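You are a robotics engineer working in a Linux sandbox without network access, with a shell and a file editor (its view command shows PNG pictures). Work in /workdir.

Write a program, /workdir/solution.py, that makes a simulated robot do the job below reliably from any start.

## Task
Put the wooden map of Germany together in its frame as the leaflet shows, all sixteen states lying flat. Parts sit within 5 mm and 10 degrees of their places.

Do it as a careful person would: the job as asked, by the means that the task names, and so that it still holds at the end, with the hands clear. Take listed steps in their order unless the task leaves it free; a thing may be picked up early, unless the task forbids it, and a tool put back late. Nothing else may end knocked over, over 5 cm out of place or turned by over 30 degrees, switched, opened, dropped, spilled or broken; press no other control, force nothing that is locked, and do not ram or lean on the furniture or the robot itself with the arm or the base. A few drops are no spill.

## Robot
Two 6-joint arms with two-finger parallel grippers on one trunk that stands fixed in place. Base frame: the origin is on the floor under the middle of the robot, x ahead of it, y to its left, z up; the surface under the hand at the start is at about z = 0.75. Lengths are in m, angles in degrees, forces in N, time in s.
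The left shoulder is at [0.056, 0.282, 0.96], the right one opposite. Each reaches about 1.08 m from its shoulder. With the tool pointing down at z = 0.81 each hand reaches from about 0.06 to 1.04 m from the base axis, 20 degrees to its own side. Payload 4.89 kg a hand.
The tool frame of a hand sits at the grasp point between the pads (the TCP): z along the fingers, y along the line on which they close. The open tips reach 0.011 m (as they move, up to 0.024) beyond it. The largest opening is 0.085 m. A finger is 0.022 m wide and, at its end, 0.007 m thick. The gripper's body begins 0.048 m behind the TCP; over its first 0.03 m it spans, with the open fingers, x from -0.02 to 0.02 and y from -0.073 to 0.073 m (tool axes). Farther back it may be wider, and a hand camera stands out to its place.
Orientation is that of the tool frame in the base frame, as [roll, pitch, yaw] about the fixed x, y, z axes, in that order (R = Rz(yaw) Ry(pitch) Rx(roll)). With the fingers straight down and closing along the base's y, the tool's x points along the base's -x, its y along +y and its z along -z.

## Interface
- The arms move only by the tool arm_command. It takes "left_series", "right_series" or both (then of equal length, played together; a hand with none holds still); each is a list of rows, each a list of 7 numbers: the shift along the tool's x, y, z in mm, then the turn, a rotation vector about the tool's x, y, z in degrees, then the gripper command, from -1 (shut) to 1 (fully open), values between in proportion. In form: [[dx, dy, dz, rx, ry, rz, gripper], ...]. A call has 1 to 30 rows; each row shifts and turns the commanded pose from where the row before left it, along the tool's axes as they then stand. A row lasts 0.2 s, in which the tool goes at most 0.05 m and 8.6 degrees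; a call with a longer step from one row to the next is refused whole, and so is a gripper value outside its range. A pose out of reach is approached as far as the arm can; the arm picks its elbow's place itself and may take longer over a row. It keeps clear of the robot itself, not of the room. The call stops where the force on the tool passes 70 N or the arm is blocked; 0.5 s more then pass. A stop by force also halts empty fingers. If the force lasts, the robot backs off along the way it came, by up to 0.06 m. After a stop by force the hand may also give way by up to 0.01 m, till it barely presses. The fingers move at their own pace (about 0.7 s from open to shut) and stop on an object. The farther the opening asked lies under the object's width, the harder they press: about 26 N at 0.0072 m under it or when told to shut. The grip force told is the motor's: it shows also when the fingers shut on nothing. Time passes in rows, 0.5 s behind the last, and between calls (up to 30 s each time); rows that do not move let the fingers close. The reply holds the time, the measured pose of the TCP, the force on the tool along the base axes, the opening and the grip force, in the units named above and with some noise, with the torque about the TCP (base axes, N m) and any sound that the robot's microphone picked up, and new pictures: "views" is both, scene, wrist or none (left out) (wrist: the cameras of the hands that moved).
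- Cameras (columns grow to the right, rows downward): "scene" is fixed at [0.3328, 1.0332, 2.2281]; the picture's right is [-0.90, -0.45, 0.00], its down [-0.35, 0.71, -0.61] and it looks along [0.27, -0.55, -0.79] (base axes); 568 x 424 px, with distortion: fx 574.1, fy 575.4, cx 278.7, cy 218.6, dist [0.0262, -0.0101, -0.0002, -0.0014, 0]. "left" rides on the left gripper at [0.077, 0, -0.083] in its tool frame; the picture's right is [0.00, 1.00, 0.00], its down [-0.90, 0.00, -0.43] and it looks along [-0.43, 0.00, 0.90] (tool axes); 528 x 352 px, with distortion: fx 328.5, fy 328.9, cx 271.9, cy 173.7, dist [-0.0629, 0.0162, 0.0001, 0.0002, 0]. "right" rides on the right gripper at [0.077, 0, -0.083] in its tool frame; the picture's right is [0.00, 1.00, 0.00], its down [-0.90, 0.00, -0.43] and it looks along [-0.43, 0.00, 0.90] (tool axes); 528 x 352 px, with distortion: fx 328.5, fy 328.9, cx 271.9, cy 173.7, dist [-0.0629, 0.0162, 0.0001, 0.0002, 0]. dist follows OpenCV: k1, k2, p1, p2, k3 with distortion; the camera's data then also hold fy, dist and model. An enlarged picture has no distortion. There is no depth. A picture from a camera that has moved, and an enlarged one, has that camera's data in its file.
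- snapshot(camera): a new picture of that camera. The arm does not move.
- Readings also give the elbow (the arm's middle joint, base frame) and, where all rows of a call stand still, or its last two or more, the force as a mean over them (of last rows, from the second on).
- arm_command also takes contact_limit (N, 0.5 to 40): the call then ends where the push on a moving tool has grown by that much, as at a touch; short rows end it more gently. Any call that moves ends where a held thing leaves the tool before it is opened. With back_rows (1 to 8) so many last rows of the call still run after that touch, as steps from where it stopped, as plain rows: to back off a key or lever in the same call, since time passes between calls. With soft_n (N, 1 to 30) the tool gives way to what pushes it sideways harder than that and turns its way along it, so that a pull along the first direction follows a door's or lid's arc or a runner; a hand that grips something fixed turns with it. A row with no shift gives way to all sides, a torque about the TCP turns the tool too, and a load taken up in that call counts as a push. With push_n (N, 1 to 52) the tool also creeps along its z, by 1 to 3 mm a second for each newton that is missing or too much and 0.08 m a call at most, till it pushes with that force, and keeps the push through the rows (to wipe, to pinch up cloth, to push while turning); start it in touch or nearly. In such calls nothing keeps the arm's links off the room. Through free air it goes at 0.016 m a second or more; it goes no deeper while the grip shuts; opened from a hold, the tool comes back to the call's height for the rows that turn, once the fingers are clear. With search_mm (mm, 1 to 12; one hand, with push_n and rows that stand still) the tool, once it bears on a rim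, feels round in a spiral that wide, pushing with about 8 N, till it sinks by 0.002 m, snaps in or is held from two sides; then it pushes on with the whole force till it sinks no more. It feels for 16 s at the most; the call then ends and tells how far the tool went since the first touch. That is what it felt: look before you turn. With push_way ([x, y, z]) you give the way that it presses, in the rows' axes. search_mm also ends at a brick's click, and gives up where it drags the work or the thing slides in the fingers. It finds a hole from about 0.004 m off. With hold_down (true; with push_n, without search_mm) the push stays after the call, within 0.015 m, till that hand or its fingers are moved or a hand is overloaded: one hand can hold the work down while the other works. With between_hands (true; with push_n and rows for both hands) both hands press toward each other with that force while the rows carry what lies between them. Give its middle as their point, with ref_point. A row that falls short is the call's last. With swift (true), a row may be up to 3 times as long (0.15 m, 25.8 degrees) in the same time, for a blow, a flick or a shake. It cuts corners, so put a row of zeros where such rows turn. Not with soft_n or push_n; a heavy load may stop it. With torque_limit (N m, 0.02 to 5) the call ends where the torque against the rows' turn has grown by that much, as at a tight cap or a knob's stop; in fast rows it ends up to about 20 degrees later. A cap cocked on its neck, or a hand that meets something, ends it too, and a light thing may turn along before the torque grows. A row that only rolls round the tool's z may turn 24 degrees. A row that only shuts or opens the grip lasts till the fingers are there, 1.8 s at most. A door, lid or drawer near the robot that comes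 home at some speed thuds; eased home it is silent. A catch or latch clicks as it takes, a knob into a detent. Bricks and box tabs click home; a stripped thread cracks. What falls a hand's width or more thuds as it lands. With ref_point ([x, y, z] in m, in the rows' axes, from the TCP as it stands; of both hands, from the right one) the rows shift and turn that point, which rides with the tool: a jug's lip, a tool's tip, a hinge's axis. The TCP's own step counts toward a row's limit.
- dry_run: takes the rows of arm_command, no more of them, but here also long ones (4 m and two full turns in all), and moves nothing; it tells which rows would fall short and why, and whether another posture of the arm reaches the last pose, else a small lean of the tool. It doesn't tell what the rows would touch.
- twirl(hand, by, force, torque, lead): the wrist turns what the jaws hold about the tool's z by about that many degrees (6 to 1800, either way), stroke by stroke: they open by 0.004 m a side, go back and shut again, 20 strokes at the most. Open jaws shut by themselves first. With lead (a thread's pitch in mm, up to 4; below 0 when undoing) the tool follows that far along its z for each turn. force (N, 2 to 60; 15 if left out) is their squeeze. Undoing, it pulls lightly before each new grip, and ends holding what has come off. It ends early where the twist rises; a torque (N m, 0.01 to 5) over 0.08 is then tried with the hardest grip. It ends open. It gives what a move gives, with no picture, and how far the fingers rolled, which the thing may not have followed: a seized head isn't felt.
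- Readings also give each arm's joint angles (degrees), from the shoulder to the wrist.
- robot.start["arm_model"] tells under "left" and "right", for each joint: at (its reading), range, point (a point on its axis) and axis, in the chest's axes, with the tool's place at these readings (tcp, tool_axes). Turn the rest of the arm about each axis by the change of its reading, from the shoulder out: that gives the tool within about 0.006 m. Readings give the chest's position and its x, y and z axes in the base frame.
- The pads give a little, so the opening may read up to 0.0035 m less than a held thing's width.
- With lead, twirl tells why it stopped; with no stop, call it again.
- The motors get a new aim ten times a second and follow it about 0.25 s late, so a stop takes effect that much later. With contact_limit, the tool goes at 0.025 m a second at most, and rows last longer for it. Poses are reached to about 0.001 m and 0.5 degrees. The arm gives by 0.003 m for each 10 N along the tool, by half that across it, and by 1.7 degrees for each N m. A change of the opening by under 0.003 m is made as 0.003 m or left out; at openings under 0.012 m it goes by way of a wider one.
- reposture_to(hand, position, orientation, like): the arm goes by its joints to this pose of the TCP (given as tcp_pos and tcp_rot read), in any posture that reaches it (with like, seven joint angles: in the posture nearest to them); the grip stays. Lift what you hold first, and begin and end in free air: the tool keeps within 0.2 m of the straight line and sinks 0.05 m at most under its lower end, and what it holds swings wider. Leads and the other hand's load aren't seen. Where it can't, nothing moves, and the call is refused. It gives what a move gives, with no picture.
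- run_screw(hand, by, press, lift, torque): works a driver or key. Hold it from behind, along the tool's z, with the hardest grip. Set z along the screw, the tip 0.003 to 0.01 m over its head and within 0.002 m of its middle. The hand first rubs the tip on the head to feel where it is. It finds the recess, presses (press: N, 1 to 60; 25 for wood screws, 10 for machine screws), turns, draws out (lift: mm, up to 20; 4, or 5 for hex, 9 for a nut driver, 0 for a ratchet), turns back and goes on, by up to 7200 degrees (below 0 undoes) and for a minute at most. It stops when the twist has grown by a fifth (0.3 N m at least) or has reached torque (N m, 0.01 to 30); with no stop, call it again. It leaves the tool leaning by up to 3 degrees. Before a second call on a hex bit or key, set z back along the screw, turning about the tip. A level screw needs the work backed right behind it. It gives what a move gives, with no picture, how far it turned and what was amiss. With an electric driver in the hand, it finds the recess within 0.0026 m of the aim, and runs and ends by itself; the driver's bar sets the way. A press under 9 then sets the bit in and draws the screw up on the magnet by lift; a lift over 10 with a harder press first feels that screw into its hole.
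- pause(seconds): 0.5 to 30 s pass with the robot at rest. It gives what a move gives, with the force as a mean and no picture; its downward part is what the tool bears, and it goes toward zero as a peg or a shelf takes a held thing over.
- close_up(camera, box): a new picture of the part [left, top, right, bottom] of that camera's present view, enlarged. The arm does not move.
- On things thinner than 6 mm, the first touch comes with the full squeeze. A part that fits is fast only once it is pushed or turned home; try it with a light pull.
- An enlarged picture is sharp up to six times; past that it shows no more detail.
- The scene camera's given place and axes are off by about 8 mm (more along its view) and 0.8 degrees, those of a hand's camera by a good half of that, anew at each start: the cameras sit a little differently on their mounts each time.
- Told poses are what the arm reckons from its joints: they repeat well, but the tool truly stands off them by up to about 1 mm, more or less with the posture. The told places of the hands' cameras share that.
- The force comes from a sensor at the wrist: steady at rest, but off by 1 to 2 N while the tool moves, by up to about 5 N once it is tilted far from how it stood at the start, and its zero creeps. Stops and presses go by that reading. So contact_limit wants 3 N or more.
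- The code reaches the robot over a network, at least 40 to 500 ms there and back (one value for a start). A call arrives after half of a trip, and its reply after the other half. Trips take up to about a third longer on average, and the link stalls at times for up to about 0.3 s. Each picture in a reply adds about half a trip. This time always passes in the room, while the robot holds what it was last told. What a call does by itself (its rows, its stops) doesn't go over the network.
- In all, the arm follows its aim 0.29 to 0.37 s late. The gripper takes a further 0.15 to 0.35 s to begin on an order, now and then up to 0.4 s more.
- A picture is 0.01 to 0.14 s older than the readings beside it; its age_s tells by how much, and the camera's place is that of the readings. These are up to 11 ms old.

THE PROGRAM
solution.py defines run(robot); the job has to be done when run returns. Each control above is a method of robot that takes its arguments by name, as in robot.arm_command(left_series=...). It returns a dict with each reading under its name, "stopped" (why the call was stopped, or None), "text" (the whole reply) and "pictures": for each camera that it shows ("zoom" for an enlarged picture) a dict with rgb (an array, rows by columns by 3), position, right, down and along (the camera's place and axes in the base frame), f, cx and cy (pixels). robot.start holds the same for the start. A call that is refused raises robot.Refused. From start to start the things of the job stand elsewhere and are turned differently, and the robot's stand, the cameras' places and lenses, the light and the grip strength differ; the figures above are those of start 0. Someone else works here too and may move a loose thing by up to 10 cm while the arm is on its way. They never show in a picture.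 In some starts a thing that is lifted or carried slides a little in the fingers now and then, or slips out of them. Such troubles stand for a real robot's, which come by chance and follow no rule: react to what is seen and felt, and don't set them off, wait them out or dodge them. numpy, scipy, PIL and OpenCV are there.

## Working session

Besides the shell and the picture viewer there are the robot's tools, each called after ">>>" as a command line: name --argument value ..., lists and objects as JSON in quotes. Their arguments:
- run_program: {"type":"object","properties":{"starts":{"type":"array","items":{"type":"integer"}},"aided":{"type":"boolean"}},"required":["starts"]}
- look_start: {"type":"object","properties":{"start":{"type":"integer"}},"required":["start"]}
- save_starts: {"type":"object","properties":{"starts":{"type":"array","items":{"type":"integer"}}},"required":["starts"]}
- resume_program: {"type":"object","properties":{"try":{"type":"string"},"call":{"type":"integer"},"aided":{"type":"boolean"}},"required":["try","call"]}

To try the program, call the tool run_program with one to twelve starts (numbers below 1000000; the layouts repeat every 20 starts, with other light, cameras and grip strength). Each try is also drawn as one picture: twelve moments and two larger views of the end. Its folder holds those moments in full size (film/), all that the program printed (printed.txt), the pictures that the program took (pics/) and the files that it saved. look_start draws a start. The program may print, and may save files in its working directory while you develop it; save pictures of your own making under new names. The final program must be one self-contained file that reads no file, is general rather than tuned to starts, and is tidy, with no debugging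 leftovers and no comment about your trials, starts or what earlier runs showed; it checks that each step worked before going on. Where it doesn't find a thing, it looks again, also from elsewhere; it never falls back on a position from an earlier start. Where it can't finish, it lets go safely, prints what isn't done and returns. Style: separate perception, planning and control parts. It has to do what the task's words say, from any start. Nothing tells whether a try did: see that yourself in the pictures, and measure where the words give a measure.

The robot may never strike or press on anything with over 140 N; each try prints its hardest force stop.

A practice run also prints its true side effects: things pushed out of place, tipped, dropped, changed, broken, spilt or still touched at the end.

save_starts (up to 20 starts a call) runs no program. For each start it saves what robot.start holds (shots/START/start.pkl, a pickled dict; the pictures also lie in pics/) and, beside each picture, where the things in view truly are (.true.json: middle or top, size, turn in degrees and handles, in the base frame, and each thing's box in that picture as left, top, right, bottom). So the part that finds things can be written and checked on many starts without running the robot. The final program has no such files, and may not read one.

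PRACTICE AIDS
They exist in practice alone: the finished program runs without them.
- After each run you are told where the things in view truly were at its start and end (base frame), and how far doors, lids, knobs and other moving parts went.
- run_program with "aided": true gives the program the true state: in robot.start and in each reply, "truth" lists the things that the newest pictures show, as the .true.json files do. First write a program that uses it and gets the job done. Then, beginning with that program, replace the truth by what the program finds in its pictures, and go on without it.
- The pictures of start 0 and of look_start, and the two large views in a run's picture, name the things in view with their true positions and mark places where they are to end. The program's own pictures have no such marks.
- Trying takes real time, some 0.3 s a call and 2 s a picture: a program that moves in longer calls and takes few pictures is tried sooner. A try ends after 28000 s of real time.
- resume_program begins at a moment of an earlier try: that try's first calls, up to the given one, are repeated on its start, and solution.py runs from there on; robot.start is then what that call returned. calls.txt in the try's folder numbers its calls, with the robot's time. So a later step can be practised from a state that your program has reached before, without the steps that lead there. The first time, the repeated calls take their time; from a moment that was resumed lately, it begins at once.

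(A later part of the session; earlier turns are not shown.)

```bash
cd /workdir; sed -n 1,420p parts/2_perception.py
```

```text
# ======================================================================================================
# Perception
# ======================================================================================================

def camera_pose(picture):
    """The camera's pose as the robot tells it."""
    axes = np.column_stack([picture["right"], picture["down"], picture["along"]])
    pose = pose_of(np.array(picture["position"]) * 1000)
    pose[:3, :3] = Rotation.from_matrix(axes).as_matrix()
    return pose


def finger_blocks(opening):
    """Boxes in the tool frame that enclose the fingers."""
    blocks = []
    for side in (-1, 1):
        for half_width, inner, outer, back, front in ((11.5, -0.5, 8, -15, 25.5), (12, 5, 15, -25, 15),
                                                      (15, -1, 26, -50, -8), (19, 10, 48, -50, -22)):
            blocks.append(box_corners((-half_width, half_width),
                                      (side * (opening / 2 + inner), side * (opening / 2 + outer)),
                                      (back, front)))
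    return blocks


KNOB_BLOCK = cylinder(KNOB_RADIUS + 0.2, PLATE_THICKNESS, PART_HEIGHT)


class View:
    """An undistorted picture from a hand's camera, with the camera's calibrated pose."""

    def __init__(self, picture, correction, tool, opening):
        self.rgb = np.float32(picture["rgb"])
        self.told_pose = camera_pose(picture)
        self.pose = self.told_pose @ correction
        self.tool = tool
        self.focal = picture["f"]
        self.centre = np.array([picture["cx"], picture["cy"]]) - 0.5
        self.fingers = self.blank()
        for block in finger_blocks(opening):
            self.paint_hull(self.fingers, transform(tool, block))

    def moved(self, change):
        """The same picture, with the camera's pose changed in the base frame."""
        view = copy(self)
        view.pose = change @ self.pose
        return view

    def blank(self):
        return np.zeros(self.rgb.shape[:2], np.uint8)

    def project(self, points):
        local = transform(inv(self.pose), points)
        return local[..., :2] / np.maximum(local[..., 2:], 1) * self.focal + self.centre

    def pixels_per_mm(self, point):
        return self.focal / max(transform(inv(self.pose), point)[2], 30)

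    def faces(self, body):
        return transform(inv(self.pose), body.pose[:3, 3])[2] > body.shape.radius / 2

    def paint_hull(self, mask, points):
        pixels = np.clip(self.project(points), -2e4, 2e4)
        cv2.fillConvexPoly(mask, cv2.convexHull(np.int32(np.round(pixels))), 1)

    def paint_plate(self, mask, shape, pose, layers=4):
        for z in np.linspace(shape.top, 0, layers):
            layer = self.blank()
            for polygon, value in [(shape.outline, 1)] + [(hole, 0) for hole in shape.holes]:
                pixels = np.clip(self.project(transform(pose, at_height(polygon, z))), -2e4, 2e4)
                cv2.fillPoly(layer, [np.int32(np.round(pixels))], value)
            mask |= layer

    def sample(self, pixels):
        """The colours at a two-dimensional array of pixel places."""
        return cv2.remap(self.rgb, np.float32(pixels), None, cv2.INTER_LINEAR, borderMode=cv2.BORDER_REPLICATE)

    def shows(self, pixels, covered, margin=0):
        """Which pixels lie in the picture and off the covered area."""
        size = np.array(covered.shape[::-1])
        inside = ((pixels >= margin) & (pixels <= size - 1 - margin)).all(axis=-1)
        whole = np.clip(np.round(pixels), 0, size - 1).astype(int)
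        return inside & (covered[whole[..., 1], whole[..., 0]] == 0)


# ---- Fitting shapes to the edges in a picture ----------------------------------------------------------

class Body:
    """A shape at a supposed pose, with how far that may be off along and about the axes of a pivot (mm, degrees)."""

    def __init__(self, shape, pose, slack, pivot=np.eye(4), parent=None, on_top=False, sunk=False):
        self.shape = shape
        self.supposed = pose       # relative to the parent, if there is one
        self.local = pose
        self.slack = np.array(slack, float)
        self.pivot = pivot         # in the shape's coordinates
        self.parent = parent
        self.on_top = on_top       # is held above the others, or lies on them
        self.sunk = sunk           # lies in the frame, so that the foot of its wall is hidden
        self.swell = 0.0           # blur and glow move all edges in or out by a fraction of a pixel
        self.seen = 0              # the number of its edge dots in view
        self.support = 0.0         # the share of those that lie on an edge in the picture

    @property
    def pose(self):
        return self.parent.pose @ self.local if self.parent else self.local

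    def agrees(self, support=0.6, seen=25):
        return self.seen >= seen and self.support >= support


def widened(mask, pixels):
    size = 2 * int(round(pixels)) + 1
    return cv2.dilate(mask, cv2.getStructuringElement(cv2.MORPH_ELLIPSE, (size, size)))


class Cover:
    """What hides what: the fingers hide all, a part on top all else, knobs the plates, plates the frame."""

    def __init__(self, view, bodies):
        above, knobs, plates, tops = (view.blank() for _ in range(4))
        for body in bodies:
            if body.shape.is_part and view.faces(body):
                view.paint_hull(knobs, transform(body.pose, KNOB_BLOCK))
                view.paint_plate(above if body.on_top else plates, body.shape, body.pose)
                view.paint_plate(tops, body.shape, body.pose, layers=1)
        self.view = view
        self.of_knobs = widened(view.fingers, 3)
        self.of_plates = self.of_knobs | widened(knobs | above, 2)
        self.of_rim = self.of_plates | widened(tops, 2)
        self.of_lines = self.of_plates | widened(plates, 4)

    def over(self, body, kind):
        if body.shape is FRAME:
            return self.of_lines if kind == LINE else self.of_rim
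        if kind == KNOB or not body.shape.is_part:
            return self.of_knobs
        own = self.view.blank()
        self.view.paint_hull(own, transform(body.pose, KNOB_BLOCK))
        if kind == FOOT:
            self.view.paint_plate(own, body.shape, body.pose, layers=1)
        return (self.of_knobs if body.on_top else self.of_plates) | widened(own, 2)


class EdgeMatch:
    """A body's visible edge dots, each paired with the best edge in the picture across it."""

    def __init__(self, view, body, cover, reach):
        shape, pose = body.shape, body.pose
        pixels = view.project(transform(pose, shape.points))
        tangents = np.cross(shape.outward, (0, 0, 1))
        along = view.project(transform(pose, shape.points + 0.1 * tangents)) - pixels
        along /= np.maximum(norm(along, axis=1), 1e-9)[:, None]
        across = np.c_[-along[:, 1], along[:, 0]]
        off_face = view.project(transform(pose, shape.points + 0.1 * shape.outward)) - pixels
        across *= np.sign((across * off_face).sum(axis=1))[:, None]
        wall_ends = shape.points + np.outer(shape.wall, (0, 0, 1))
        wall = ((view.project(transform(pose, wall_ends)) - pixels) * across).sum(axis=1)

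        visible = np.zeros(len(pixels), bool)
        for kind in np.unique(shape.kind):
            chosen = shape.kind == kind
            visible[chosen] = view.shows(pixels[chosen], cover.over(body, kind), margin=4)
        visible &= (shape.kind != FOOT) | ((wall < -3) & (not body.sunk))
        visible &= (shape.kind != KNOB) | (wall < 1)
        self.body, self.view = body, view
        self.points, self.kind = shape.points[visible], shape.kind[visible]
        self.across, self.wall = across[visible], wall[visible]
        self.scale = view.pixels_per_mm(transform(pose, self.points.mean(axis=0))) if visible.any() else 1.0
        self.reach = max(1.5, reach * self.scale)
        self.targets, self.weights = pixels[visible], np.zeros(visible.sum())
        self.pixels = self.targets
        if visible.any():
            self.search(along[visible])

    def search(self, along):
        """Moves each target to the likeliest edge: a dark line, or where the face's own colour ends."""
        extent = 2 * int(np.ceil(self.reach + 4))
        offsets = np.arange(-extent, extent + 1) / 2
        grid = self.targets[:, None] + offsets[None, :, None] * self.across[:, None]
        profiles = sum(self.view.sample(grid + side * along[:, None]) for side in (-1.2, 0, 1.2)) / 3
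        smooth = ndimage.gaussian_filter1d(profiles, 1.5, axis=1)
        level = norm(smooth, axis=2).max(axis=1, keepdims=True) + 30
        slope = np.gradient(smooth, axis=1) * 2
        strength = norm(slope, axis=2) / level
        is_line = self.kind == LINE
        curve = np.gradient(slope[is_line].sum(axis=2), axis=1) * 2
        strength[is_line] = np.maximum(curve, 0) / level[is_line] / np.sqrt(3)

        face = smooth[:, :4].mean(axis=1, keepdims=True)
        unlike_face = norm(np.roll(smooth, 5, axis=1) - face, axis=2) / (norm(face, axis=2) + 30)
        first = np.where((self.kind == BRINK)[:, None], 0.15 + np.exp(-(unlike_face / 0.15) ** 2), 1)
        peaks = ((strength >= np.roll(strength, 1, axis=1)) & (strength > np.roll(strength, -1, axis=1))
                 & (np.abs(offsets) <= self.reach) & (strength > 0.012))
        score = peaks * first * strength / (strength + 0.06) * np.exp(-0.7 * (offsets / self.reach) ** 2)

        rows, best = np.arange(len(score)), np.clip(score.argmax(axis=1), 1, len(offsets) - 2)
        before, peak, after = (strength[rows, best + k] for k in (-1, 0, 1))
        fraction = np.clip(0.5 * (before - after) / np.minimum(before - 2 * peak + after, -1e-9), -1, 1)
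        self.targets = self.targets + (offsets[best] + fraction / 2)[:, None] * self.across
        self.weights = (score.max(axis=1) > 0) * (peak / (peak + 0.03)) ** 2
        self.weights *= np.where((self.wall > 0.2) & (self.wall < 2.5), 0.4, 1)

    def best_shift(self, span, step):
        """The level shift of the body, by up to span (mm), that lays all its dots on edges at once, and its score."""
        steps = np.arange(-span, span + 0.01, max(step, 0.7 / self.scale))
        shifts = at_height(box_corners(steps, steps), 0)
        middle = transform(self.body.pose, self.points.mean(axis=0))
        moves = self.view.project(middle + shifts) - self.view.project(middle)
        half = max(1.0, step * self.scale) * self.across
        inner, outer = (np.log(self.view.sample(self.pixels + side * half + moves[:, None]) + 20) for side in (-1, 1))
        contrast = norm(outer - inner, axis=2)
        score = (contrast / (contrast + 0.2)).mean(axis=1) - 0.04 * (norm(shifts, axis=1) / span) ** 2
        return shifts[score.argmax()], score.max()

    def misses(self):
        """How far, in pixels, each edge in the picture lies outside its dot."""
        pixels = self.view.project(transform(self.body.pose, self.points))
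        return ((self.targets - pixels) * self.across).sum(axis=1) - self.body.swell * (self.kind != LINE)

    def slopes(self, pose):
        """How far each dot moves across its edge per step along and about the axes of a pose."""
        points = transform(self.body.pose, self.points)
        x, y, z = transform(inv(self.view.pose), points).T
        du, dv = self.across.T
        in_camera = np.c_[du, dv, -(du * x + dv * y) / z] * (self.view.focal / z)[:, None]
        pull = in_camera @ self.view.pose[:3, :3].T @ pose[:3, :3]
        return np.c_[pull, np.radians(np.cross(transform(inv(pose), points), pull))]

    def on_edge(self):
        return (self.weights > 0.03) & (np.abs(self.misses()) < max(0.8, 0.25 * self.scale))


def adjust(bodies, matches):
    """One robust Gauss-Newton step for the poses of all bodies."""
    swell_slack = 0.2
    first = {id(body): 7 * index for index, body in enumerate(bodies)}
    normal, pull = np.zeros((7 * len(bodies),) * 2), np.zeros(7 * len(bodies))
    for body in bodies:
        own = first[id(body)] + np.arange(7)
        off = np.r_[step_of(inv(body.supposed @ body.pivot) @ body.local @ body.pivot), body.swell]
        stiffness = 1 / np.r_[body.slack, swell_slack] ** 2
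        normal[own, own] += stiffness
        pull[own] -= stiffness * off
    for match in matches:
        body, misses = match.body, match.misses()
        columns = list(first[id(body)] + np.arange(7))
        slopes = np.c_[match.slopes(body.pose @ body.pivot), match.kind != LINE]
        if body.parent:
            columns += list(first[id(body.parent)] + np.arange(6))
            slopes = np.c_[slopes, match.slopes(body.parent.pose)]
        edge_noise = np.hypot(0.5, 0.2 * match.scale)
        weights = match.weights / (1 + (misses / (match.reach / 3)) ** 2) ** 2 / edge_noise ** 2
        normal[np.ix_(columns, columns)] += slopes.T @ (slopes * weights[:, None])
        pull[columns] += slopes.T @ (weights * misses)
    steps = np.linalg.solve(normal, pull).reshape(-1, 7)
    for body, step in zip(bodies, steps):
        body.local = stepped(body.local @ body.pivot, step[:6]) @ inv(body.pivot)
        body.swell += step[6]


def snap(view, body, span, others=(), step=0.25):
    """Shifts a body to where it best meets the edges, as the start for a fit; tells how well it meets them."""
    match = EdgeMatch(view, body, Cover(view, [body, *others]), 0)
    if len(match.points) <= 10:
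        return 0.0
    shift, score = match.best_shift(span, step)
    body.local = shifted(body.local, shift)
    return score


def fit(views, bodies, reaches=(2.5, 1.5, 0.8, 0.4), others=()):
    """Moves the bodies onto the edges in the views, looking less far (mm) for edges in each round."""
    for reach in reaches:
        covers = [Cover(view, [*bodies, *others]) for view in views]
        matches = [EdgeMatch(cover.view, body, cover, reach) for cover in covers for body in bodies]
        for _ in range(4):
            adjust(bodies, matches)
    for body in bodies:
        own = [match for match in matches if match.body is body]
        on_edge = np.concatenate([match.on_edge() for match in own])
        of_knob = on_edge[np.concatenate([match.kind == KNOB for match in own])]
        body.seen, body.support = len(on_edge), on_edge.sum() / max(len(on_edge), 1)
        if len(of_knob) > 8:
            body.support = min(body.support, of_knob.mean() + 0.2)


def fit_part(views, body, span=0.0, others=()):
    """Fits one part that may be off by up to span (mm) from where it is supposed to be."""
    if span:
        snap(views[-1], body, span, others)
    fit(views, [body], (0.9, 0.6, 0.4) if body.shape.is_small else (1.5 + span / 2, 1.5, 0.8, 0.4), others)
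    return body


def locate_placed(views, shape, place, others):
    """A part that should lie at a place in the frame, among other bodies."""
    slack = (1.5, 1.5, 1.5, 1.5, 1.5, 3) if shape.is_small else (2, 2, 2, 3, 3, 2)
    return fit_part(views, Body(shape, place, slack, sunk=True), span=3, others=others)


def pinch_of(in_hand):
    """Where the pads hold a knob, in the part's coordinates: z along the knob, y the way they close."""
    return flat_pose(z=PINCH_HEIGHT, yaw=np.degrees(np.arctan2(-in_hand[1, 0], in_hand[1, 1])))


def squared(in_hand):
    """A part's pose in the tool frame, with the knob flat between the pads."""
    pinch = pinch_of(in_hand)
    return in_hand @ pinch @ pose_of(turn=(np.degrees(np.arcsin(in_hand[1, 2])), 0, 0)) @ inv(pinch)


def locate_held(views, name, tool, in_hand):
    """The part in the fingers: where it is supposed to be, or else where it has slid and swung to."""
    def settled(body):
        body.shape = shape
        if not shape.is_small:
            snap(views[-1], body, 2.5)
        fit(views, [body], (0.9, 0.6, 0.4) if shape.is_small else (1.5, 1.0, 0.6, 0.4))
        return body

    shape = WITH_FOOT[name]
    slack = np.array((0.7, 0.7, 0.3, 0.3, 0.7, 3) if shape.is_small else (1.5, 1.0, 1, 0.3, 2, 3))
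    supposed, pinch = tool @ squared(in_hand), pinch_of(in_hand)
    best = settled(Body(shape, supposed, slack, pinch, on_top=True))
    if best.agrees(support=0.8):
        return best
    expected, merit = max(best.seen, 1), best.support
    for slide, swing in product((0, 2.5, 5, 8), (0, -7, 7, -15, 15, -25, 25)):
        moved = supposed @ pinch @ pose_of((0, 0, -slide), (0, swing, 0)) @ inv(pinch)
        body = Body(PARTS[name], moved, slack * (2, 1, 2, 1, 2, 2), pinch, on_top=True)
        body = settled(fit_part(views, body, span=3))
        rival = body.support * min(1.0, body.seen / expected) - 0.05 - 0.02 * norm((body.pose - moved)[:3, 3])
        if body.agrees() and rival > merit:
            best, merit = body, rival
    return best


# ---- Searching a picture for a shape -------------------------------------------------------------------

def colour_likeness(rgb, colour):
    """From 1 to 0: how well colours pass for a paint, under light of unknown strength and a slight cast."""
    ratio = np.log(rgb + 12) - np.log(colour + 12)
    brightness = ratio.mean(axis=-1)
    tint = norm(ratio - brightness[..., None], axis=-1)
    vividness = np.std(np.log(colour + 12))
    return np.exp(-(tint / (0.17 + 0.55 * vividness)) ** 2 - (brightness / 0.75) ** 2)


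class Overhead:
    """A view redrawn as if seen from straight above, true to scale at one height."""
    DIRECTIONS = 8

    def __init__(self, view, low, high, z, cell):
        self.low, self.cell = low, cell
        xs, ys = (np.arange(a, b, cell / 2) - cell / 4 for a, b in zip(low, high))
        fine = np.stack(np.broadcast_arrays(xs[None, :len(xs) // 2 * 2], ys[:len(ys) // 2 * 2, None], z), -1)
        pixels = view.project(fine)
        rgb = view.sample(pixels)
        self.rgb = cv2.resize(rgb, None, fx=0.5, fy=0.5, interpolation=cv2.INTER_AREA)
        self.shown = view.shows(pixels[::2, ::2], widened(view.fingers, 3), margin=1)
        self.edges = self.edge_maps(rgb)

    def edge_maps(self, fine_rgb):
        """For each direction of an edge's normal, from 0 to 1: how clearly such an edge passes by."""
        smooth = np.log(cv2.GaussianBlur(fine_rgb, (0, 0), 1.0) + 20)
        dx, dy = (cv2.Sobel(smooth, cv2.CV_32F, *order) / 4 for order in ((1, 0), (0, 1)))
        cosine, sine = (dx * dx - dy * dy).sum(axis=2), (2 * dx * dy).sum(axis=2)
        power = np.hypot(cosine, sine) + 1e-9
        strength = power / (power + 0.12 ** 2)
        maps = []
        for angle in 2 * np.pi * np.arange(self.DIRECTIONS) / self.DIRECTIONS:
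            aligned = np.maximum((cosine * np.cos(angle) + sine * np.sin(angle)) / power, 0)
            spread = cv2.dilate(np.float32(strength * aligned ** 2), np.ones((3, 3), np.uint8))
            coarse = cv2.resize(spread, None, fx=0.5, fy=0.5, interpolation=cv2.INTER_AREA)
            maps.append(np.where(self.shown, coarse, 0.25))
        return np.float32(maps)

    def likeness(self, colour):
        return np.float32(np.where(self.shown, colour_likeness(self.rgb, np.array(colour, float)), 0.3))

    def mean_around(self, values, radius):
        size = 2 * int(radius / self.cell) + 1
        return cv2.blur(values * self.shown, (size, size))

    def place_of(self, cells):
        rows, columns = np.divmod(cells, self.shown.shape[1])
        return self.low + np.c_[columns, rows] * self.cell

    def gather(self, maps, cells, offsets, layers=0):
        """For each cell, the mean of the maps at some offsets (mm) from it."""
        height, width = self.shown.shape
        columns, rows = np.round(offsets / self.cell).astype(int).T
        index = cells[:, None] + (layers * height * width + rows * width + columns)
        return maps.take(index, mode="wrap").mean(axis=1)

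    def edge_score(self, cells, points, normals):
        angles = np.arctan2(normals[:, 1], normals[:, 0])
        layers = np.round(angles / np.pi * self.DIRECTIONS).astype(int) % self.DIRECTIONS
        return self.gather(self.edges, cells, points, layers)


def anywhere(places):
    return np.ones(len(places), bool)


SQUASHES = [np.eye(2)] + [np.eye(2) - loss * np.outer(way, way)
                          for loss in (0.1, 0.2, 0.3) for way in circle(1.0, 12)[:6]]


class Search:
    """Finds likely poses of shapes that lie flat, in one view, on a surface at about a known height."""

    def __init__(self, view, surface, cell=1.5, distance=480):
        height, width = view.fingers.shape
        rays = np.c_[(box_corners((0, width), (0, height)) - view.centre) / view.focal, np.ones(4)]
        rays = rays @ view.pose[:3, :3].T
        eye = view.pose[:3, 3]
        spread = rays[:, :2] * ((eye[2] - surface) / np.maximum(-rays[:, 2], 0.05))[:, None]
```

```bash
cd /workdir; sed -n 330,400p parts/1_model.py; sed -n 420,670p parts/2_perception.py
```

```text
    """The corners of a small part's plate and of its knob, each with its colour."""
    plate = [at_height(grown(part.outline, -0.5), 0), *(at_height(part.outline, z) for z in (0.5, part.top))]
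    knob = [cylinder(KNOB_RADIUS, part.top if part.is_peg else part.top + 4.5, PART_HEIGHT - 1.3),
            cylinder(KNOB_RADIUS - 1.3, part.top, PART_HEIGHT)]
    return (np.vstack(plate), part.colour), (np.vstack(knob), part.colour if part.is_peg else KNOB_COLOUR)


def silhouette(part, pose, eye):
    """The contour that a small part shows to a point, as a shape that faces the point, and that shape's pose."""
    middle = transform(pose, (0, 0, PART_HEIGHT / 2))
    distance = norm(eye - middle)
    facing = pose_of(middle, Rotation.align_vectors([eye - middle], [(0, 0, 1)])[0].as_rotvec(degrees=True))
    solids = [(transform(inv(facing) @ pose, corners), colour) for corners, colour in solids_of(part)]
    seen = [corners[:, :2] * distance / (distance - corners[:, 2:]) for corners, _ in solids]
    in_front = None if part.is_peg else int((inv(pose) @ facing)[2, 2] > 0)
    dots, swatches = [], []
    for index, (corners, colour) in enumerate(solids):
        rim = cv2.convexHull(np.float32(seen[index]), clockwise=True, returnPoints=False)[:, 0]
        points, normals = dotted([side for side in sides_of(corners[rim]) if norm((side[1] - side[0])[:2]) > 0.4],
                                 spacing=0.7, margin=0)
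        beside = depth_in(hull_of(seen[1 - index]), points[:, :2] * distance / (distance - points[:, 2:])) < -0.5
        kept = beside | (index == in_front)
        dots.append((points[kept], at_height(normals[kept] / norm(normals[kept], axis=1)[:, None], 0)))
        swatches.append((dots[-1][0] - 2.0 * dots[-1][1], colour))
    points, outward = (np.vstack(arrays) for arrays in zip(*dots))
    return Shape(part.name, hull_of(np.vstack(seen)), [], 0.0, part.colour, points, outward,
                 np.full(len(points), BRINK), np.zeros(len(points)), swatches), facing


def frame_shape():
    width, length, height = FRAME_SIZE
    outline = np.array([(-1, 1), (1, 1), (1, -1), (-1, -1)]) * (width / 2, length / 2)
    recess = grown(CORNERS[:OUTER_CORNERS], HALF_GAP)
    sides = {side for state in STATES for side in sides_of(border_of(state))}
    shared = [(CORNERS[a], CORNERS[b]) for a, b in sorted(sides) if a < b and (b, a) in sides]
    lines, normals = dotted(shared, 2.0, margin=1.5)
    kept = depth_in(recess, lines) > 6
    for hole in city_holes():
        kept &= depth_in(hole, lines) < -1.5
    rings = dotted([side for hole in city_holes() for side in sides_of(hole)], 2.0)
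    line_height = 0.2 - RECESS_DEPTH
    edges = edge_arrays([(lines[kept], normals[kept], line_height, LINE, 0),
                         (*rings, line_height, LINE, 0),
                         (*dotted(sides_of(recess[::-1]), 1.6), 0, BRINK, -RECESS_DEPTH),
                         (*dotted(sides_of(outline), 3.0, margin=3), 0, BRINK, -height)])
    return Shape("frame", outline, [recess], 0.0, np.array(FRAME_COLOUR, float), *edges)


FRAME = frame_shape()
PARTS = {name: state_shape(name) if name in STATES else peg_shape(name)
         for step in LEAFLET_STEPS for name in step}
WITH_KNOB = {**PARTS, **{name: state_shape(name, with_knob=True) for name in STATES}}
WITH_FOOT = {**PARTS, **{name: state_shape(name, with_foot=True) for name in STATES}}


def outline_in_map(name):
    return PARTS[name].outline + PARTS[name].home[:2, 3]


# The states that each city's hole is cut in.
HOSTS = {city: [state for state in STATES if depth_in(outline_in_map(state), outline_in_map(city)).max() > 0]
         for city in CITIES}

# The gripper in its tool frame, with the fingers nearly shut.
FINGER_TIP = 24.7
FINGER_HALF_WIDTH = 11.0
FINGER_THICKNESS = 7.0
POINTING_DOWN = pose_of(turn=(0, 180, 0))
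        spread = rays[:, :2] * ((eye[2] - surface) / np.maximum(-rays[:, 2], 0.05))[:, None]
        spread = np.clip(spread, -distance, distance)
        low, high = eye[:2] + spread.min(axis=0) - 60, eye[:2] + spread.max(axis=0) + 60
        self.view, self.surface = view, surface
        self.plates = Overhead(view, low, high, surface + PLATE_THICKNESS, cell)
        self.knobs = Overhead(view, low, high, surface + PART_HEIGHT - 1, cell)

    def promising_cells(self, shape, paint, allowed, by_knob):
        """Cells worth a closer look, and what the top of a knob at each of them counts."""
        plates, knobs = self.plates, self.knobs
        painted = plates.mean_around(paint, 140 if shape is FRAME else min(16, shape.radius / 2))
        if not by_knob:
            cells = np.flatnonzero(painted > (0.7 if shape is FRAME else 0.5) * painted.max())
            return cells[allowed(plates.place_of(cells))], 0
        top = knobs.likeness(shape.colour if shape.is_peg else KNOB_COLOUR)
        cells = np.flatnonzero((knobs.mean_around(top, 4.5) > 0.15) & (shape.is_small | (painted > 0.25)))
        cells = cells[allowed(plates.place_of(cells))]
        score = knobs.edge_score(cells, *round_edge(KNOB_RADIUS, 16)) + knobs.gather(top, cells, circle(4.2, 8))
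        kept = np.argsort(-score)[:1200]
        return cells[kept], score[kept] * (0.7 if shape.is_small else 0.15)

    def poses(self, shape, allowed=anywhere, leaning=False, count=3):
        """The likeliest poses, best first; allowed tells for an array of places which may be taken.

        What leans looks foreshortened, and its knob is off its place.
        """
        plates = self.plates
        paint = plates.likeness(shape.colour)
        cells, knob_score = self.promising_cells(shape, paint, allowed, by_knob=shape.is_part and not leaning)
        if len(cells) == 0:
            return []
        dots = np.flatnonzero(shape.kind == BRINK)
        dots = dots[::max(1, len(dots) // (120 if shape is FRAME else 50))]
        turns = 1 if shape.is_peg else int(2 * np.pi * shape.radius / (1.8 * plates.cell))
        best, best_yaw = np.full(len(cells), -1.0), np.zeros(len(cells))
        for yaw, squash in product(np.arange(turns) * 360 / turns, SQUASHES if leaning else SQUASHES[:1]):
            turn = flat_pose(yaw=yaw)[:2, :2].T
            points, normals = shape.points[dots, :2] @ turn @ squash, shape.outward[dots, :2] @ turn
            score = (plates.edge_score(cells, points, normals)
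                     + 0.6 * plates.gather(paint, cells, (points - 1.3 * plates.cell * normals)[::2])
                     - 0.3 * plates.gather(paint, cells, (points + 2.5 * plates.cell * normals)[::2]))
            best_yaw = np.where(score > best, yaw, best_yaw)
            best = np.maximum(score, best)
        best += knob_score

        places, found = plates.place_of(cells), []
        z = self.surface + PLATE_THICKNESS - shape.top
        while len(found) < count and best.max() > 0.55:
            top = best.argmax()
            found.append(flat_pose(*places[top], z, best_yaw[top]))
            best[norm(places - places[top], axis=1) < (15 if leaning else 5)] = -1
        return found


def shows_colours(view, body):
    """From 0 to 1: whether a view shows a part's colours where they should be."""
    likeness = 1.0
    for points, colour in body.shape.swatches:
        pixels = view.project(transform(body.pose, points))
        pixels = pixels[view.shows(pixels, view.fingers)]
        if len(pixels) == 0:
            return 0.0
        seen = np.median(view.sample(pixels[None])[0], axis=0)
        likeness = min(likeness, colour_likeness(seen, np.array(colour, float)) / 0.35)
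    return likeness


def outline_contrast(view, body):
    """How much the colour typically changes across a part's outline. The grain of a dark picture has little."""
    match = EdgeMatch(view, body, Cover(view, [body]), 0)
    pixels, across = match.pixels[match.kind == BRINK], match.across[match.kind == BRINK]
    if len(pixels) == 0:
        return 0.0
    offsets = max(1.5, 0.7 * match.scale) * np.linspace(0.6, 1.4, 5)[:, None, None] * across
    inner, outer = (np.log(view.sample(pixels + side * offsets).mean(axis=0) + 20) for side in (-1, 1))
    return np.median(norm(outer - inner, axis=1))


def credibility(view, body):
    """From 0 to 1: how well the edges and colours in a view bear out a fitted part."""
    shape = body.shape
    in_view = min(1.0, body.seen / ((0.25 if shape.is_peg else 0.45) * len(shape.points)))
    contrast = min(1.0, outline_contrast(view, body) / 0.25) if shape.name in CITIES else 1.0
    return body.support * in_view * contrast * shows_colours(view, body)


CREDIBLE, CERTAIN = 0.7, 0.88
LYING_SLACK = (5, 5, 2.5, 0.5, 0.5, 6)


def middle_of(shape):
    return pose_of((*shape.outline.mean(axis=0), PLATE_THICKNESS))


def locate_lying(view, name, pose):
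    """A part that lies near a pose. A small one shows its distance poorly, so it is put on the nearest surface."""
    shape = PARTS[name]
    if lean_of(pose) > 1.5:
        return fit_part([view], Body(WITH_KNOB[name], pose, (5, 5, 5, 5, 5, 6), middle_of(shape)), span=5)
    body = fit_part([view], Body(shape, pose, LYING_SLACK), span=5)
    surface = min(SURFACES, key=lambda z: abs(z - body.pose[2, 3]))
    if shape.is_small and lean_of(body.pose) < 2:
        ray = body.pose[:3, 3] - view.pose[:3, 3]
        place = body.pose[:3, 3] + ray * (surface - body.pose[2, 3]) / ray[2]
        body = fit_part([view], Body(shape, flat_pose(*place, yaw_of(body.pose)), (2, 2, 0.3, 0.2, 0.2, 6)))
    return body


def locate_tilted(view, name, pose):
    """A part that has come to rest on something, and seems to lie near a pose."""
    shape = WITH_KNOB[name]
    middle = middle_of(shape)
    eye, centre = view.pose[:3, 3], (pose @ middle)[:3, 3]
    guesses = [pose]
    for lean, bearing in product((9, 20, 33), np.radians(range(0, 360, 45))):
        turn = lean * np.array([np.cos(bearing), np.sin(bearing), 0])
        guess = pose_of(centre, turn) @ flat_pose(yaw=yaw_of(pose)) @ inv(middle)
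        lift = SURFACES[1] - lowest_of(shape, guess)
        guesses.append(shifted(guess, (eye - centre) * lift / (eye - centre)[2]))
    bodies = [Body(shape, guess, (8, 8, 8, 8, 8, 12), middle) for guess in guesses]
    for body in bodies:
        snap(view, body, 5)
        fit([view], [body], reaches=np.array([4, 3, 2, 1.5, 0.8, 0.4]).clip(max=1.2 if shape.is_small else 4))
    return max(bodies, key=lambda body: credibility(view, body))


def locate_toppled(view, name, pose):
    """The pose of a small part that lies on its side near a pose, and how credible it is."""
    for span, reaches in ((8, (2, 1.2)), (0, (1.5, 0.9)), (0, (0.9, 0.6))):
        shape, facing = silhouette(PARTS[name], pose, view.pose[:3, 3])
        body = Body(shape, facing, (5, 5, 4, 6, 6, 12))
        if span:
            snap(view, body, span, step=0.5)
        fit([view], [body], reaches)
        pose = body.pose @ inv(facing) @ pose
    return pose, credibility(view, body)


def orient_toppled(view, name, point):
    """The same as locate_toppled, for a part whose middle is near a point, and that may lie any way round.

    Two leans can show much the same contour, so the one that the part has on a flat surface is preferred.
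    """
    def rough(pose):
        shape, facing = silhouette(part, pose, view.pose[:3, 3])
        body = Body(shape, facing, np.ones(6))
        return snap(view, body, 10, step=0.8) * shows_colours(view, body), body.pose @ inv(facing) @ pose

    part, found = PARTS[name], []
    for dip in (0, -25, 25, 80) if part.is_peg else (0, -20):
        guesses = [rough(flat_pose(*point, yaw) @ pose_of(turn=(0, dip, 0)) @ resting)
                   for resting, yaw in product(toppled_poses(part), range(0, 360, 20))]
        for _, guess in sorted(guesses, key=lambda pair: -pair[0])[:4]:
            pose, belief = locate_toppled(view, name, guess)
            found.append((belief - 0.06 * (dip != 0), pose, belief))
    return max(found, key=lambda entry: entry[0])[1:]


def locate_loose(view, name, pose):
    """The pose of a part that is near a pose, and how credible it is."""
    if is_toppled(pose):
        return locate_toppled(view, name, pose)
    body = locate_lying(view, name, pose)
    return body.pose, credibility(view, body)


def locate_fallen(view, name, pose):
    """The same for a part that only seems to be there, and that may well lean or lie on its side."""
    def rivals():
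        if not is_toppled(pose):
            tilted = locate_tilted(view, name, pose)
            yield tilted.pose, credibility(view, tilted)
        if PARTS[name].is_small:
            yield orient_toppled(view, name, transform(pose, (0, 0, PART_HEIGHT / 2)))

    best = (pose, 0.0) if is_toppled(pose) else locate_loose(view, name, pose)
    if best[1] > CERTAIN:
        return best
    return max([best, *(rival for rival in rivals() if rival[1] > max(best[1] + 0.08, 0.8))], key=lambda pair: pair[1])


def find_part(search, shape, allowed):
    """The poses in which the part may lie flat in a searched view, each with its credibility, best first."""
    found = []
    for pose in search.poses(shape, allowed):
        body = Body(shape, pose, LYING_SLACK)
        fit([search.view], [body])
        belief = credibility(search.view, body)
        if belief > CERTAIN:
            return [(body.pose, belief)]
        if belief > (0.5 if shape.is_small else 0.6):
            found.append((body.pose, belief))
    return sorted(found, key=lambda pair: -pair[1])


def find_toppled(search, part, allowed):
    """The same as find_part, for a small part that lies on its side."""
    found = []
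    for resting in toppled_poses(part):
        shape, level = silhouette(part, resting, eye=np.array([0, 0, 1e4]))
        found += [locate_toppled(search.view, part.name, pose @ inv(level) @ resting)
                  for pose in search.poses(shape, allowed)]
    return sorted(found, key=lambda pair: -pair[1])


def find_stray(view, name, allowed):
    """Poses in which a fallen part may lie in a view: flat on the table or the frame, on its side, or leaning."""
    part = PARTS[name]
    for height in (3, 11):
        search = Search(view, TABLE_HEIGHT + height)
        yield from (pose for pose, _ in find_part(search, part, allowed))
    if part.is_small:
        yield from (pose for pose, belief in find_toppled(search, part, allowed)[:2] if belief > 0.55)
    for pose in Search(view, TABLE_HEIGHT + 18, cell=2.5).poses(part, allowed, leaning=True, count=2):
        body = locate_tilted(view, name, pose)
        if credibility(view, body) > 0.55:
            yield body.pose


def find_frame(view, parts_in_frame=()):
    """The frame, wherever it lies in the view, or None."""
    search = Search(view, TABLE_HEIGHT + FRAME_SIZE[2] - PLATE_THICKNESS, cell=4.0)
    for pose in search.poses(FRAME):
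        frame = Body(FRAME, pose, (8, 8, 8, 1, 1, 2))
        covering = [Body(PARTS[name], PARTS[name].home, np.ones(6), parent=frame) for name in parts_in_frame]
        fit([view], [frame], reaches=(9, 7, 5, 3, 2, 1, 0.5), others=covering)
        if frame.agrees(seen=250):
            return frame
    return None


def calibrate(sightings, frame_guess):
    """The correction to a camera's told pose, and the frame's pose, that explain views of the frame.

    Each sighting is the camera's told pose and the frame's pose as seen from the camera.
    """
    level = flat_pose(*frame_guess[:2, 3], TABLE_HEIGHT + FRAME_SIZE[2], yaw_of(frame_guess))
    arm_error = np.array([0.5, 0.5, 0.5, 0.12, 0.12, 0.12])
    slack = np.array([7, 7, 7, 1, 1, 1, 50, 50, 1.5, 0.1, 0.1, 10])

    def misses(x):
        correction, frame = stepped(np.eye(4), x[:6]), stepped(level, x[6:])
        each = [step_of(inv(told @ correction) @ frame @ inv(seen)) / arm_error for told, seen in sightings]
        return np.concatenate([*each, x / slack])

    x = least_squares(misses, np.zeros(12), loss="soft_l1", f_scale=2).x
    return stepped(np.eye(4), x[:6]), stepped(level, x[6:])
```

```bash
cd /workdir; cat parts/3_planning.py parts/4_control.py
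```

```text
# ======================================================================================================
# Planning
# ======================================================================================================

CARRY_HEIGHT = 46.0      # of a carried part's underside over the table: clear of the knobs of the others
LOOK_HEIGHT = 48.0       # of the hand over its grasp, while it looks at the part
TIP_CLEARANCE = 3.0      # between the fingertips and the plate
APPROACH_OPENING = 26.0
RELEASE_OPENING = 21.0
HEADINGS = range(-180, 180, 10)
TILTS = (0, -6, 6, -12, 12, -18, 18, -24, 24)
RIGHTING_TILT = 62.0     # as far as the gripper can be laid over; from there a toppled part falls on its plate
STEEP_TILTS = (-30, 30, -36, 36, -42, 42)    # only to fetch what lies far off


def downward(heading, tilt=0.0):
    """A tool that points down. At heading 0 its camera is on the robot's side; a tilt lifts the camera."""
    return flat_pose(yaw=heading) @ POINTING_DOWN @ pose_of(turn=(0, tilt, 0))


def heading_of(tool):
    return np.degrees(np.arctan2(-tool[0, 1], tool[1, 1]))


def is_laid_over(tool):
    return lean_of(tool) < 130


class Reach:
    """Which tool poses an arm can take, from the robot's own model of it."""
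    SPARE = 12.0         # the arm is never stretched closer than this to its full length
    TWIST = 168.0        # nor the last joint turned farther than this

    def __init__(self, start, side):
        model = start["arm_model"][side]
        chest = pose_of(np.array(start["chest position"]) * 1000)
        chest[:3, :3] = np.array(start["chest axes"]).T
        points = transform(chest, np.array(model["point"]) * 1000)
        tcp = transform(chest, np.array(model["tcp"]) * 1000)
        axes = np.array(model["axis"]) @ chest[:3, :3].T
        self.base = points[0]
        self.length = sum(norm(np.cross(points[b] - points[a], axes[1])) for a, b in ((1, 3), (3, 4)))
        self.wrist_link = norm(np.cross(points[5] - tcp, axes[6]))
        self.hand = norm(np.cross(points[5] - tcp, axes[5]))
        self.sideways = (tcp - self.base) @ axes[1]

    def posture(self, tool):
        """The arm's unused length, and the bearing in which it points."""
        wrist = tool[:3, 3] - self.hand * tool[:3, 2] - self.base
        bearing = np.arctan2(wrist[1], wrist[0]) - np.arcsin(np.clip(self.sideways / norm(wrist[:2]), -1, 1))
        across = np.array([-np.sin(bearing), np.cos(bearing), 0])
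        outward = np.cross(tool[:3, 2], across)
        span = norm(np.cross(wrist - self.wrist_link * outward / norm(outward), across))
        return self.length - span, np.degrees(bearing)

    def heading(self, tool):
        """The tool's heading, counted the way round that the last joint can turn."""
        bearing = self.posture(tool)[1]
        return bearing + wrap(heading_of(tool) - bearing)

    def strain(self, tool):
        """A cost that grows toward the arm's limits; infinite beyond them."""
        spare, bearing = self.posture(tool)
        twist = abs(wrap(heading_of(tool) - bearing))
        if spare < self.SPARE or twist > self.TWIST:
            return np.inf
        return (max(0.0, 45 - spare) / 15) ** 2 + (twist / 130) ** 4

    def within(self, tool):
        """The pose, drawn toward the arm's base as far as needed to be in reach."""
        inward = np.r_[(self.base - tool[:3, 3])[:2], 0]
        for _ in range(20):
            missing = self.SPARE - self.posture(tool)[0]
            if missing <= 0:
                break
            tool = shifted(tool, (missing + 0.5) * inward / norm(inward))
        return tool

    def line(self, start, goal):
        """Poses from one to another: straight, but for staying in reach and in the last joint's range."""
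        first, last = self.heading(start), self.heading(goal)
        upright = flat_pose(yaw=-first) @ start
        leaning = step_of(inv(upright) @ flat_pose(yaw=-last) @ goal)[3:]
        shift = goal[:3, 3] - start[:3, 3]
        count = int(max(norm(shift) / 40, (abs(last - first) + norm(leaning)) / 8)) + 1
        poses = []
        for share in np.arange(1, count) / count:
            pose = flat_pose(yaw=first + share * (last - first)) @ upright @ pose_of(turn=share * leaning)
            pose[:3, 3] = start[:3, 3] + share * shift
            poses.append(self.within(pose))
        return [*poses, goal]


def route(reach, start, goal, frame=None):
    """Poses from start to goal that climb first, sink last, and stay in front of the leaflet.

    A tool that is laid far over is upright on the way.
    """
    height = max(start[2, 3], goal[2, 3])
    ends = [shifted(downward(heading_of(pose)), pose[:3, 3]) if is_laid_over(pose) else pose for pose in (start, goal)]
    ends = [reach.within(raised(pose, height - pose[2, 3])) for pose in ends]
    corners = [start, ends[0]]
    if frame is not None and norm((goal - start)[:2, 3]) > 100:
        for end in ends:
            behind = transform(inv(frame), end[:3, 3])[1] - (FRAME_SIZE[1] / 2 - 25)
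            corners.append(shifted(end, -max(behind, 0) * frame[:3, 1]))
    corners += [ends[1], goal]
    poses, last = [], start
    for index, corner in enumerate(corners[1:], start=2):
        if index == len(corners) or np.abs(step_of(inv(last) @ corner)).max() > 4:
            poses += reach.line(last, corner)
            last = corner
    return poses


def viewpoint(reach, camera_in_tool, target, distance, heading=0.0, tilt=0.0):
    """A tool pose from which the camera looks at a point, or as near to that as the arm reaches."""
    tool = downward(heading, tilt)
    return reach.within(shifted(tool, target - transform(tool @ camera_in_tool, (0, 0, distance))))


def grasp_of(heading, tilt):
    """The tool's pose in a part's coordinates, with the pads on the knob."""
    overlap, tool = 5.0, downward(heading, tilt)
    height = (PLATE_THICKNESS + TIP_CLEARANCE + overlap * np.cos(np.radians(tilt))
              + FINGER_HALF_WIDTH * abs(np.sin(np.radians(tilt))))
    return flat_pose(z=height) @ tool @ pose_of((0, 0, overlap - FINGER_TIP))


def crowding(tool, knobs, opening):
    """A cost for fingers that come close to the knobs of other parts; infinite where they would touch."""
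    if len(knobs) == 0:
        return 0.0
    extent = (FINGER_HALF_WIDTH, opening / 2 + FINGER_THICKNESS + 3)
    beside = np.abs(transform(inv(tool), knobs)[:, :2]) - extent
    clearance = norm(np.maximum(beside, 0), axis=1).min() - KNOB_RADIUS
    return np.inf if clearance < 1 else (max(0.0, 7 - clearance) / 3) ** 2


def overhang(tool, camera_in_tool, frame):
    """A cost for a camera that sticks out to the back of the table, where tall things stand."""
    hand, camera = transform(inv(frame), [tool[:3, 3], (tool @ camera_in_tool)[:3, 3]])[:, 1]
    beyond = camera - max(FRAME_SIZE[1] / 2, hand - 25)
    return np.inf if beyond > 25 else (max(0.0, beyond + 15) / 25) ** 2


def grasp_cost(reach, camera_in_tool, tool, opening, knobs, frame):
    """A cost for taking or leaving a part with the tool at a pose; infinite where that cannot be done."""
    return (max(reach.strain(tool), reach.strain(raised(tool, LOOK_HEIGHT)))
            + crowding(tool, knobs, opening) + overhang(tool, camera_in_tool, frame))


def askew(tool, camera_in_tool):
    """A cost for a tool that follows a tilted knob: one finger is lower than the other, or the camera low."""
    roll = np.degrees(np.arcsin(tool[2, 1]))
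    camera_height = (tool @ camera_in_tool - tool)[2, 3]
    return np.inf if camera_height < 0 else (roll / 4) ** 2 + (max(0.0, 40 - camera_height) / 10) ** 2


def hidden_share(view, shape, grasp):
    """How much of a held part's outline the hand's camera would not see."""
    pixels = view.project(transform(view.tool @ inv(grasp), shape.points[shape.kind == BRINK]))
    return 1 - view.shows(pixels, view.fingers, margin=4).mean()


@dataclass
class Transfer:
    """A way for one hand to bring a part from where it lies to a place."""
    cost: float
    grasp: np.ndarray
    place: np.ndarray


def plan_transfer(reach, view, shape, lying, places, tilts, knobs, frame, tried_headings):
    """The best grasp that serves both where the part lies and at one of the places, or None."""
    def cost_at(tool, opening):
        return grasp_cost(reach, camera_in_tool, tool, opening, knobs, frame)

    camera_in_tool, best = inv(view.tool) @ view.pose, None
    for tilt, heading in product(tilts, HEADINGS):
        grasp = grasp_of(heading, tilt)
        cost = (tilt / 10) ** 2 + 4 * hidden_share(view, shape, grasp)
        if best and cost >= best.cost:
            continue
        taking = lying @ grasp
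        cost += cost_at(taking, APPROACH_OPENING) + askew(taking, camera_in_tool)
        cost += sum(2 * np.exp(-(wrap(heading_of(taking) - tried) / 35) ** 2) for tried in tried_headings)
        for place in places:
            if cost < (best.cost if best else np.inf):
                total = cost + cost_at(place @ grasp, RELEASE_OPENING)
                if total < (best.cost if best else np.inf):
                    best = Transfer(total, grasp, place)
    return best


def toppled_grasps(lying):
    """Grasps from above with the camera toward the knob's end: by the knob, or by the plate if the knob hangs down."""
    if lean_of(lying) < 118:
        return [raised(grasp_of(np.degrees(np.arctan2(lying[2, 1], lying[2, 0])), 90), slide) for slide in (2, 5)]
    plate = transform(lying, (0, 0, PLATE_THICKNESS / 2))
    tool = downward(np.degrees(np.arctan2(-lying[1, 2], -lying[0, 2])))
    return [inv(lying) @ shifted(tool, plate + (0, 0, FINGER_TIP - 5))]


def plan_righting(reach, camera_in_tool, shape, lying, spots, knobs, frame):
    """The best transfer that turns a toppled part toward upright, over one of the free spots, or None.

    Where it can only be taken with the camera on its plate's side, it is just laid down there, better turned.
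    """
    def cost_at(tool):
        return grasp_cost(reach, camera_in_tool, tool, APPROACH_OPENING, knobs, frame)

    ways = (0, RIGHTING_TILT, 0), (180, 0, 20)
    options = []
    for grasp, (turn, tilt, detour), spot, side in product(toppled_grasps(lying), ways, spots, (-90, 90)):
        grasp = grasp @ flat_pose(yaw=turn)
        place = downward(reach.posture(spot @ POINTING_DOWN)[1] + side, tilt) @ inv(grasp)
        place = shifted(place, spot[:3, 3] - np.r_[place[:2, 3], lowest_of(shape, place)])
        wrist = transform(inv(frame) @ place @ grasp, (0, 0, -reach.hand))
        room = norm((knobs - spot[:3, 3])[:, :2], axis=1).min(initial=50)
        cost = detour + grasp[2, 3] / 4 + abs(wrist[0]) / 100 + (50 - room) / 3
        options.append(Transfer(cost + cost_at(lying @ grasp) + cost_at(place @ grasp), grasp, place))
    return min((option for option in options if option.cost < np.inf), key=lambda option: option.cost, default=None)


def fitting_place(shape, seated, yaw=0.0):
    """The part's place in the map that leaves the widest gaps to the rim and to its neighbours as they lie."""
    home = shape.home @ flat_pose(yaw=yaw)
    on_outline = shape.kind == BRINK
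    points = transform(home, shape.points[on_outline])
    outward = shape.outward[on_outline] @ home[:3, :3].T
    narrowing = np.zeros(len(points))
    for name, pose in seated.items():
        other = PARTS[name]
        if not other.is_peg:
            facing = depth_in(outline_in_map(name), (points + 2.5 * outward)[:, :2]) > 0
            moved = transform(pose @ inv(other.home), points) - points
            narrowing[facing] = -(moved * outward).sum(axis=1)[facing]
    turning = 0 if shape.is_peg else np.cross(points - home[:3, 3], outward)[:, 2] / shape.radius
    slopes = np.c_[outward[:, :2], turning + np.zeros(len(points))]

    def tightness(step):
        return np.logaddexp.reduce((narrowing + slopes @ step) / 0.12) * 0.12 + 0.1 * step @ step

    x, y, turn = minimize(tightness, np.zeros(3)).x
    return shifted(home @ flat_pose(yaw=np.degrees(turn / shape.radius)), (x, y, 0))


def lies_home(shape, pose):
    """Whether a part at a pose in map coordinates lies flat in its place."""
    off = inv(shape.home) @ pose
    unevenness = np.abs(transform(off, at_height(shape.outline, 0))[:, 2]).max()
    turn = 0 if shape.is_peg else abs(yaw_of(off))
    return norm(off[:2, 3]) < 3.5 and turn < 7 and unevenness < (3 if shape.is_small else 4)


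def intrusion(shape, pose, empty_places):
    """How far a part, at a pose in map coordinates, reaches into places that are still to be filled."""
    points = transform(pose, shape.points[shape.kind == BRINK])[:, :2]
    others = [name for name in empty_places if name != shape.name]
    return max((depth_in(outline_in_map(name), points).max() for name in others), default=0.0)


def stopovers(shape, clearings, towards, count=24):
    """Poses, nearest to a point first, at which a part lies wholly within flat areas that are known to be free.

    Each clearing is a shape and the pose at which there is room for it.
    """
    areas = [(transform(pose, at_height(other.outline, 0))[:, :2], pose[2, 3]) for other, pose in clearings]
    spots = [shifted(pose, (x, y, 0)) for _, pose in clearings for x, y in product((-20, 0, 20), repeat=2)]
    spots.sort(key=lambda spot: norm((spot[:3, 3] - towards)[:2]))
    rim = at_height(grown(shape.outline, 3), 0)
    found = []
    for spot, yaw in product(spots, range(0, 360, 30)):
        pose = flat_pose(*spot[:3, 3], yaw)
        corners = transform(pose, rim)[:, :2]
        depths = [depth_in(area, corners) for area, z in areas if abs(z - pose[2, 3]) < 2]
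        if np.max(depths, axis=0).min() > -1.5:
            found.append(pose)
        if len(found) == count:
            break
    return found


# ======================================================================================================
# Control
# ======================================================================================================

FULL_OPENING = 85.0
TOUCH_FORCE = 4.0
BUMP_FORCE = 8.0
GIVE = 0.3               # of the arm, in mm for each newton


class Interrupted(Exception):
    """A move did not get where it was meant to."""


class Arm:
    """One arm with its gripper and camera."""

    def __init__(self, robot, side):
        self.robot, self.side = robot, side
        self.reach = Reach(robot.start, side)
        self.read(robot.start)
        self.aim = self.pose           # the commanded pose, which the rows of a call start from
        self.jaws = FULL_OPENING       # the commanded opening
        self.lens = robot.start["pictures"][side]
        self.mount = inv(self.pose) @ camera_pose(self.lens)
        self.correction = np.eye(4)    # from the camera's told pose to its true one

    def read(self, reply):
        self.pose = pose_of(np.array(reply[f"{self.side}_tcp_pos"]) * 1000)
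        self.pose[:3, :3] = Rotation.from_euler("xyz", reply[f"{self.side}_tcp_rot"], degrees=True).as_matrix()
        self.force = np.array(reply[f"{self.side}_force"])
        self.opening = reply[f"{self.side}_opening"] * 1000

    @property
    def camera_in_tool(self):
        return self.mount @ self.correction

    @property
    def gripping_view(self):
        """A view that tells what the camera can see past the fingers while they hold a knob."""
        return View(self.lens, self.correction, camera_pose(self.lens) @ inv(self.mount), 2 * KNOB_RADIUS)

    @property
    def holds_part(self):
        return self.jaws == 0 and 2 * KNOB_RADIUS - 4.5 < self.opening < 2 * PEG_RADIUS + 1.5

    def command(self, steps, **options):
        grip = 2 * self.jaws / FULL_OPENING - 1
        rows = [[*map(float, step), grip] for step in steps]
        try:
            reply = self.robot.arm_command(**{f"{self.side}_series": rows}, **options)
        except self.robot.Refused as refusal:
            raise Interrupted(f"a move was refused: {refusal}") from refusal
        self.read(reply)
        if reply["stopped"]:
            self.aim = self.pose
            raise Interrupted(reply["stopped"])

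    def follow(self, poses, stride=45.0, rest=2, **options):
        """Commands the tool through the poses and lets it come to rest."""
        steps = []
        for start, goal in zip([self.aim, *poses], poses):
            whole = step_of(inv(start) @ goal)
            count = int(max(norm(whole[:3]) / stride, norm(whole[3:]) / 8.4)) + 1
            between = [stepped(start, whole * index / count) for index in range(count + 1)]
            steps += [step_of(inv(a) @ b) for a, b in zip(between, between[1:])]
        steps += [np.zeros(6)] * rest
        for first in range(0, len(steps), 30):
            self.command(steps[first:first + 30], **options)
        self.aim = poses[-1] if poses else self.aim

    def move(self, poses, stride=45.0, **options):
        """A move through free air, after which the reckoned aim is brought into line with the reading."""
        self.follow(poses, stride, **options)
        if norm((self.pose - self.aim)[:3, 3]) > 2:
            self.aim = self.pose
            self.follow(poses[-1:], stride=10, **options)
        if norm((self.pose - self.aim)[:3, 3]) > 5:
            self.aim = self.pose
            raise Interrupted("the arm fell short")
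        self.aim = stepped(self.aim, 0.25 * step_of(inv(self.aim) @ self.pose))

    def travel(self, goal, frame=None):
        self.move(route(self.reach, self.aim, goal, frame))

    def rise(self, height):
        self.move([self.reach.within(raised(self.aim, height))], stride=12)

    def set_jaws(self, opening):
        if opening != self.jaws:
            self.jaws = opening
            self.follow([], rest=3)

    def align(self, goal, point):
        """Brings a point under the tool exactly over its goal; finer than the arm's steps, that is done by leaning."""
        self.follow([goal], stride=8)
        for _ in range(4):
            reached = transform(self.pose, point)
            miss = (transform(goal, point) - reached) * (1, 1, 0)
            lever = reached - self.pose[:3, 3]
            lean = np.degrees(np.cross(lever, miss)) / (lever @ lever)
            if norm(miss) < 0.25:
                break
            if norm(miss) > 0.7:
                self.follow([shifted(self.aim, miss)])
            else:
                self.follow([self.aim @ pose_of(turn=lean @ self.aim[:3, :3])])

    def sink(self, depth, stride, force=TOUCH_FORCE):
        """Goes straight down until the tool bears on something with a force, by depth at the most."""
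        start = self.aim
        try:
            self.follow([raised(start, -depth)], stride, contact_limit=force)
        except Interrupted:
            if norm((self.pose - start)[:2, 3]) < 3:
                self.aim = raised(start, (self.pose - start)[2, 3])

    def press(self, force):
        """Pushes a peg down its hole as far as the force takes it."""
        self.sink(PLATE_THICKNESS + GIVE * force + 2, stride=1.0, force=force)

    def look(self, point=None, radius=0.0):
        """The camera's whole view, or the part of it round a point."""
        height, width = self.lens["rgb"].shape[:2]
        low, size = np.zeros(2), np.array([width, height], float)
        if point is not None:
            x, y, z = transform(inv(self.pose @ self.camera_in_tool), point)
            scale = self.lens["f"] / max(z, 30)
            middle = np.array([self.lens["cx"], self.lens["cy"]]) + scale * np.array([x, y])
            part = size * np.clip(2 * radius * scale / height, 1 / 6, 1)
            low, size = np.clip(middle - part / 2, 0, size - part), part
        reply = self.robot.close_up(camera=self.side, box=[int(edge) for edge in (*low, *(low + size))])
        return View(reply["pictures"]["zoom"], self.correction, self.pose, self.opening)
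```

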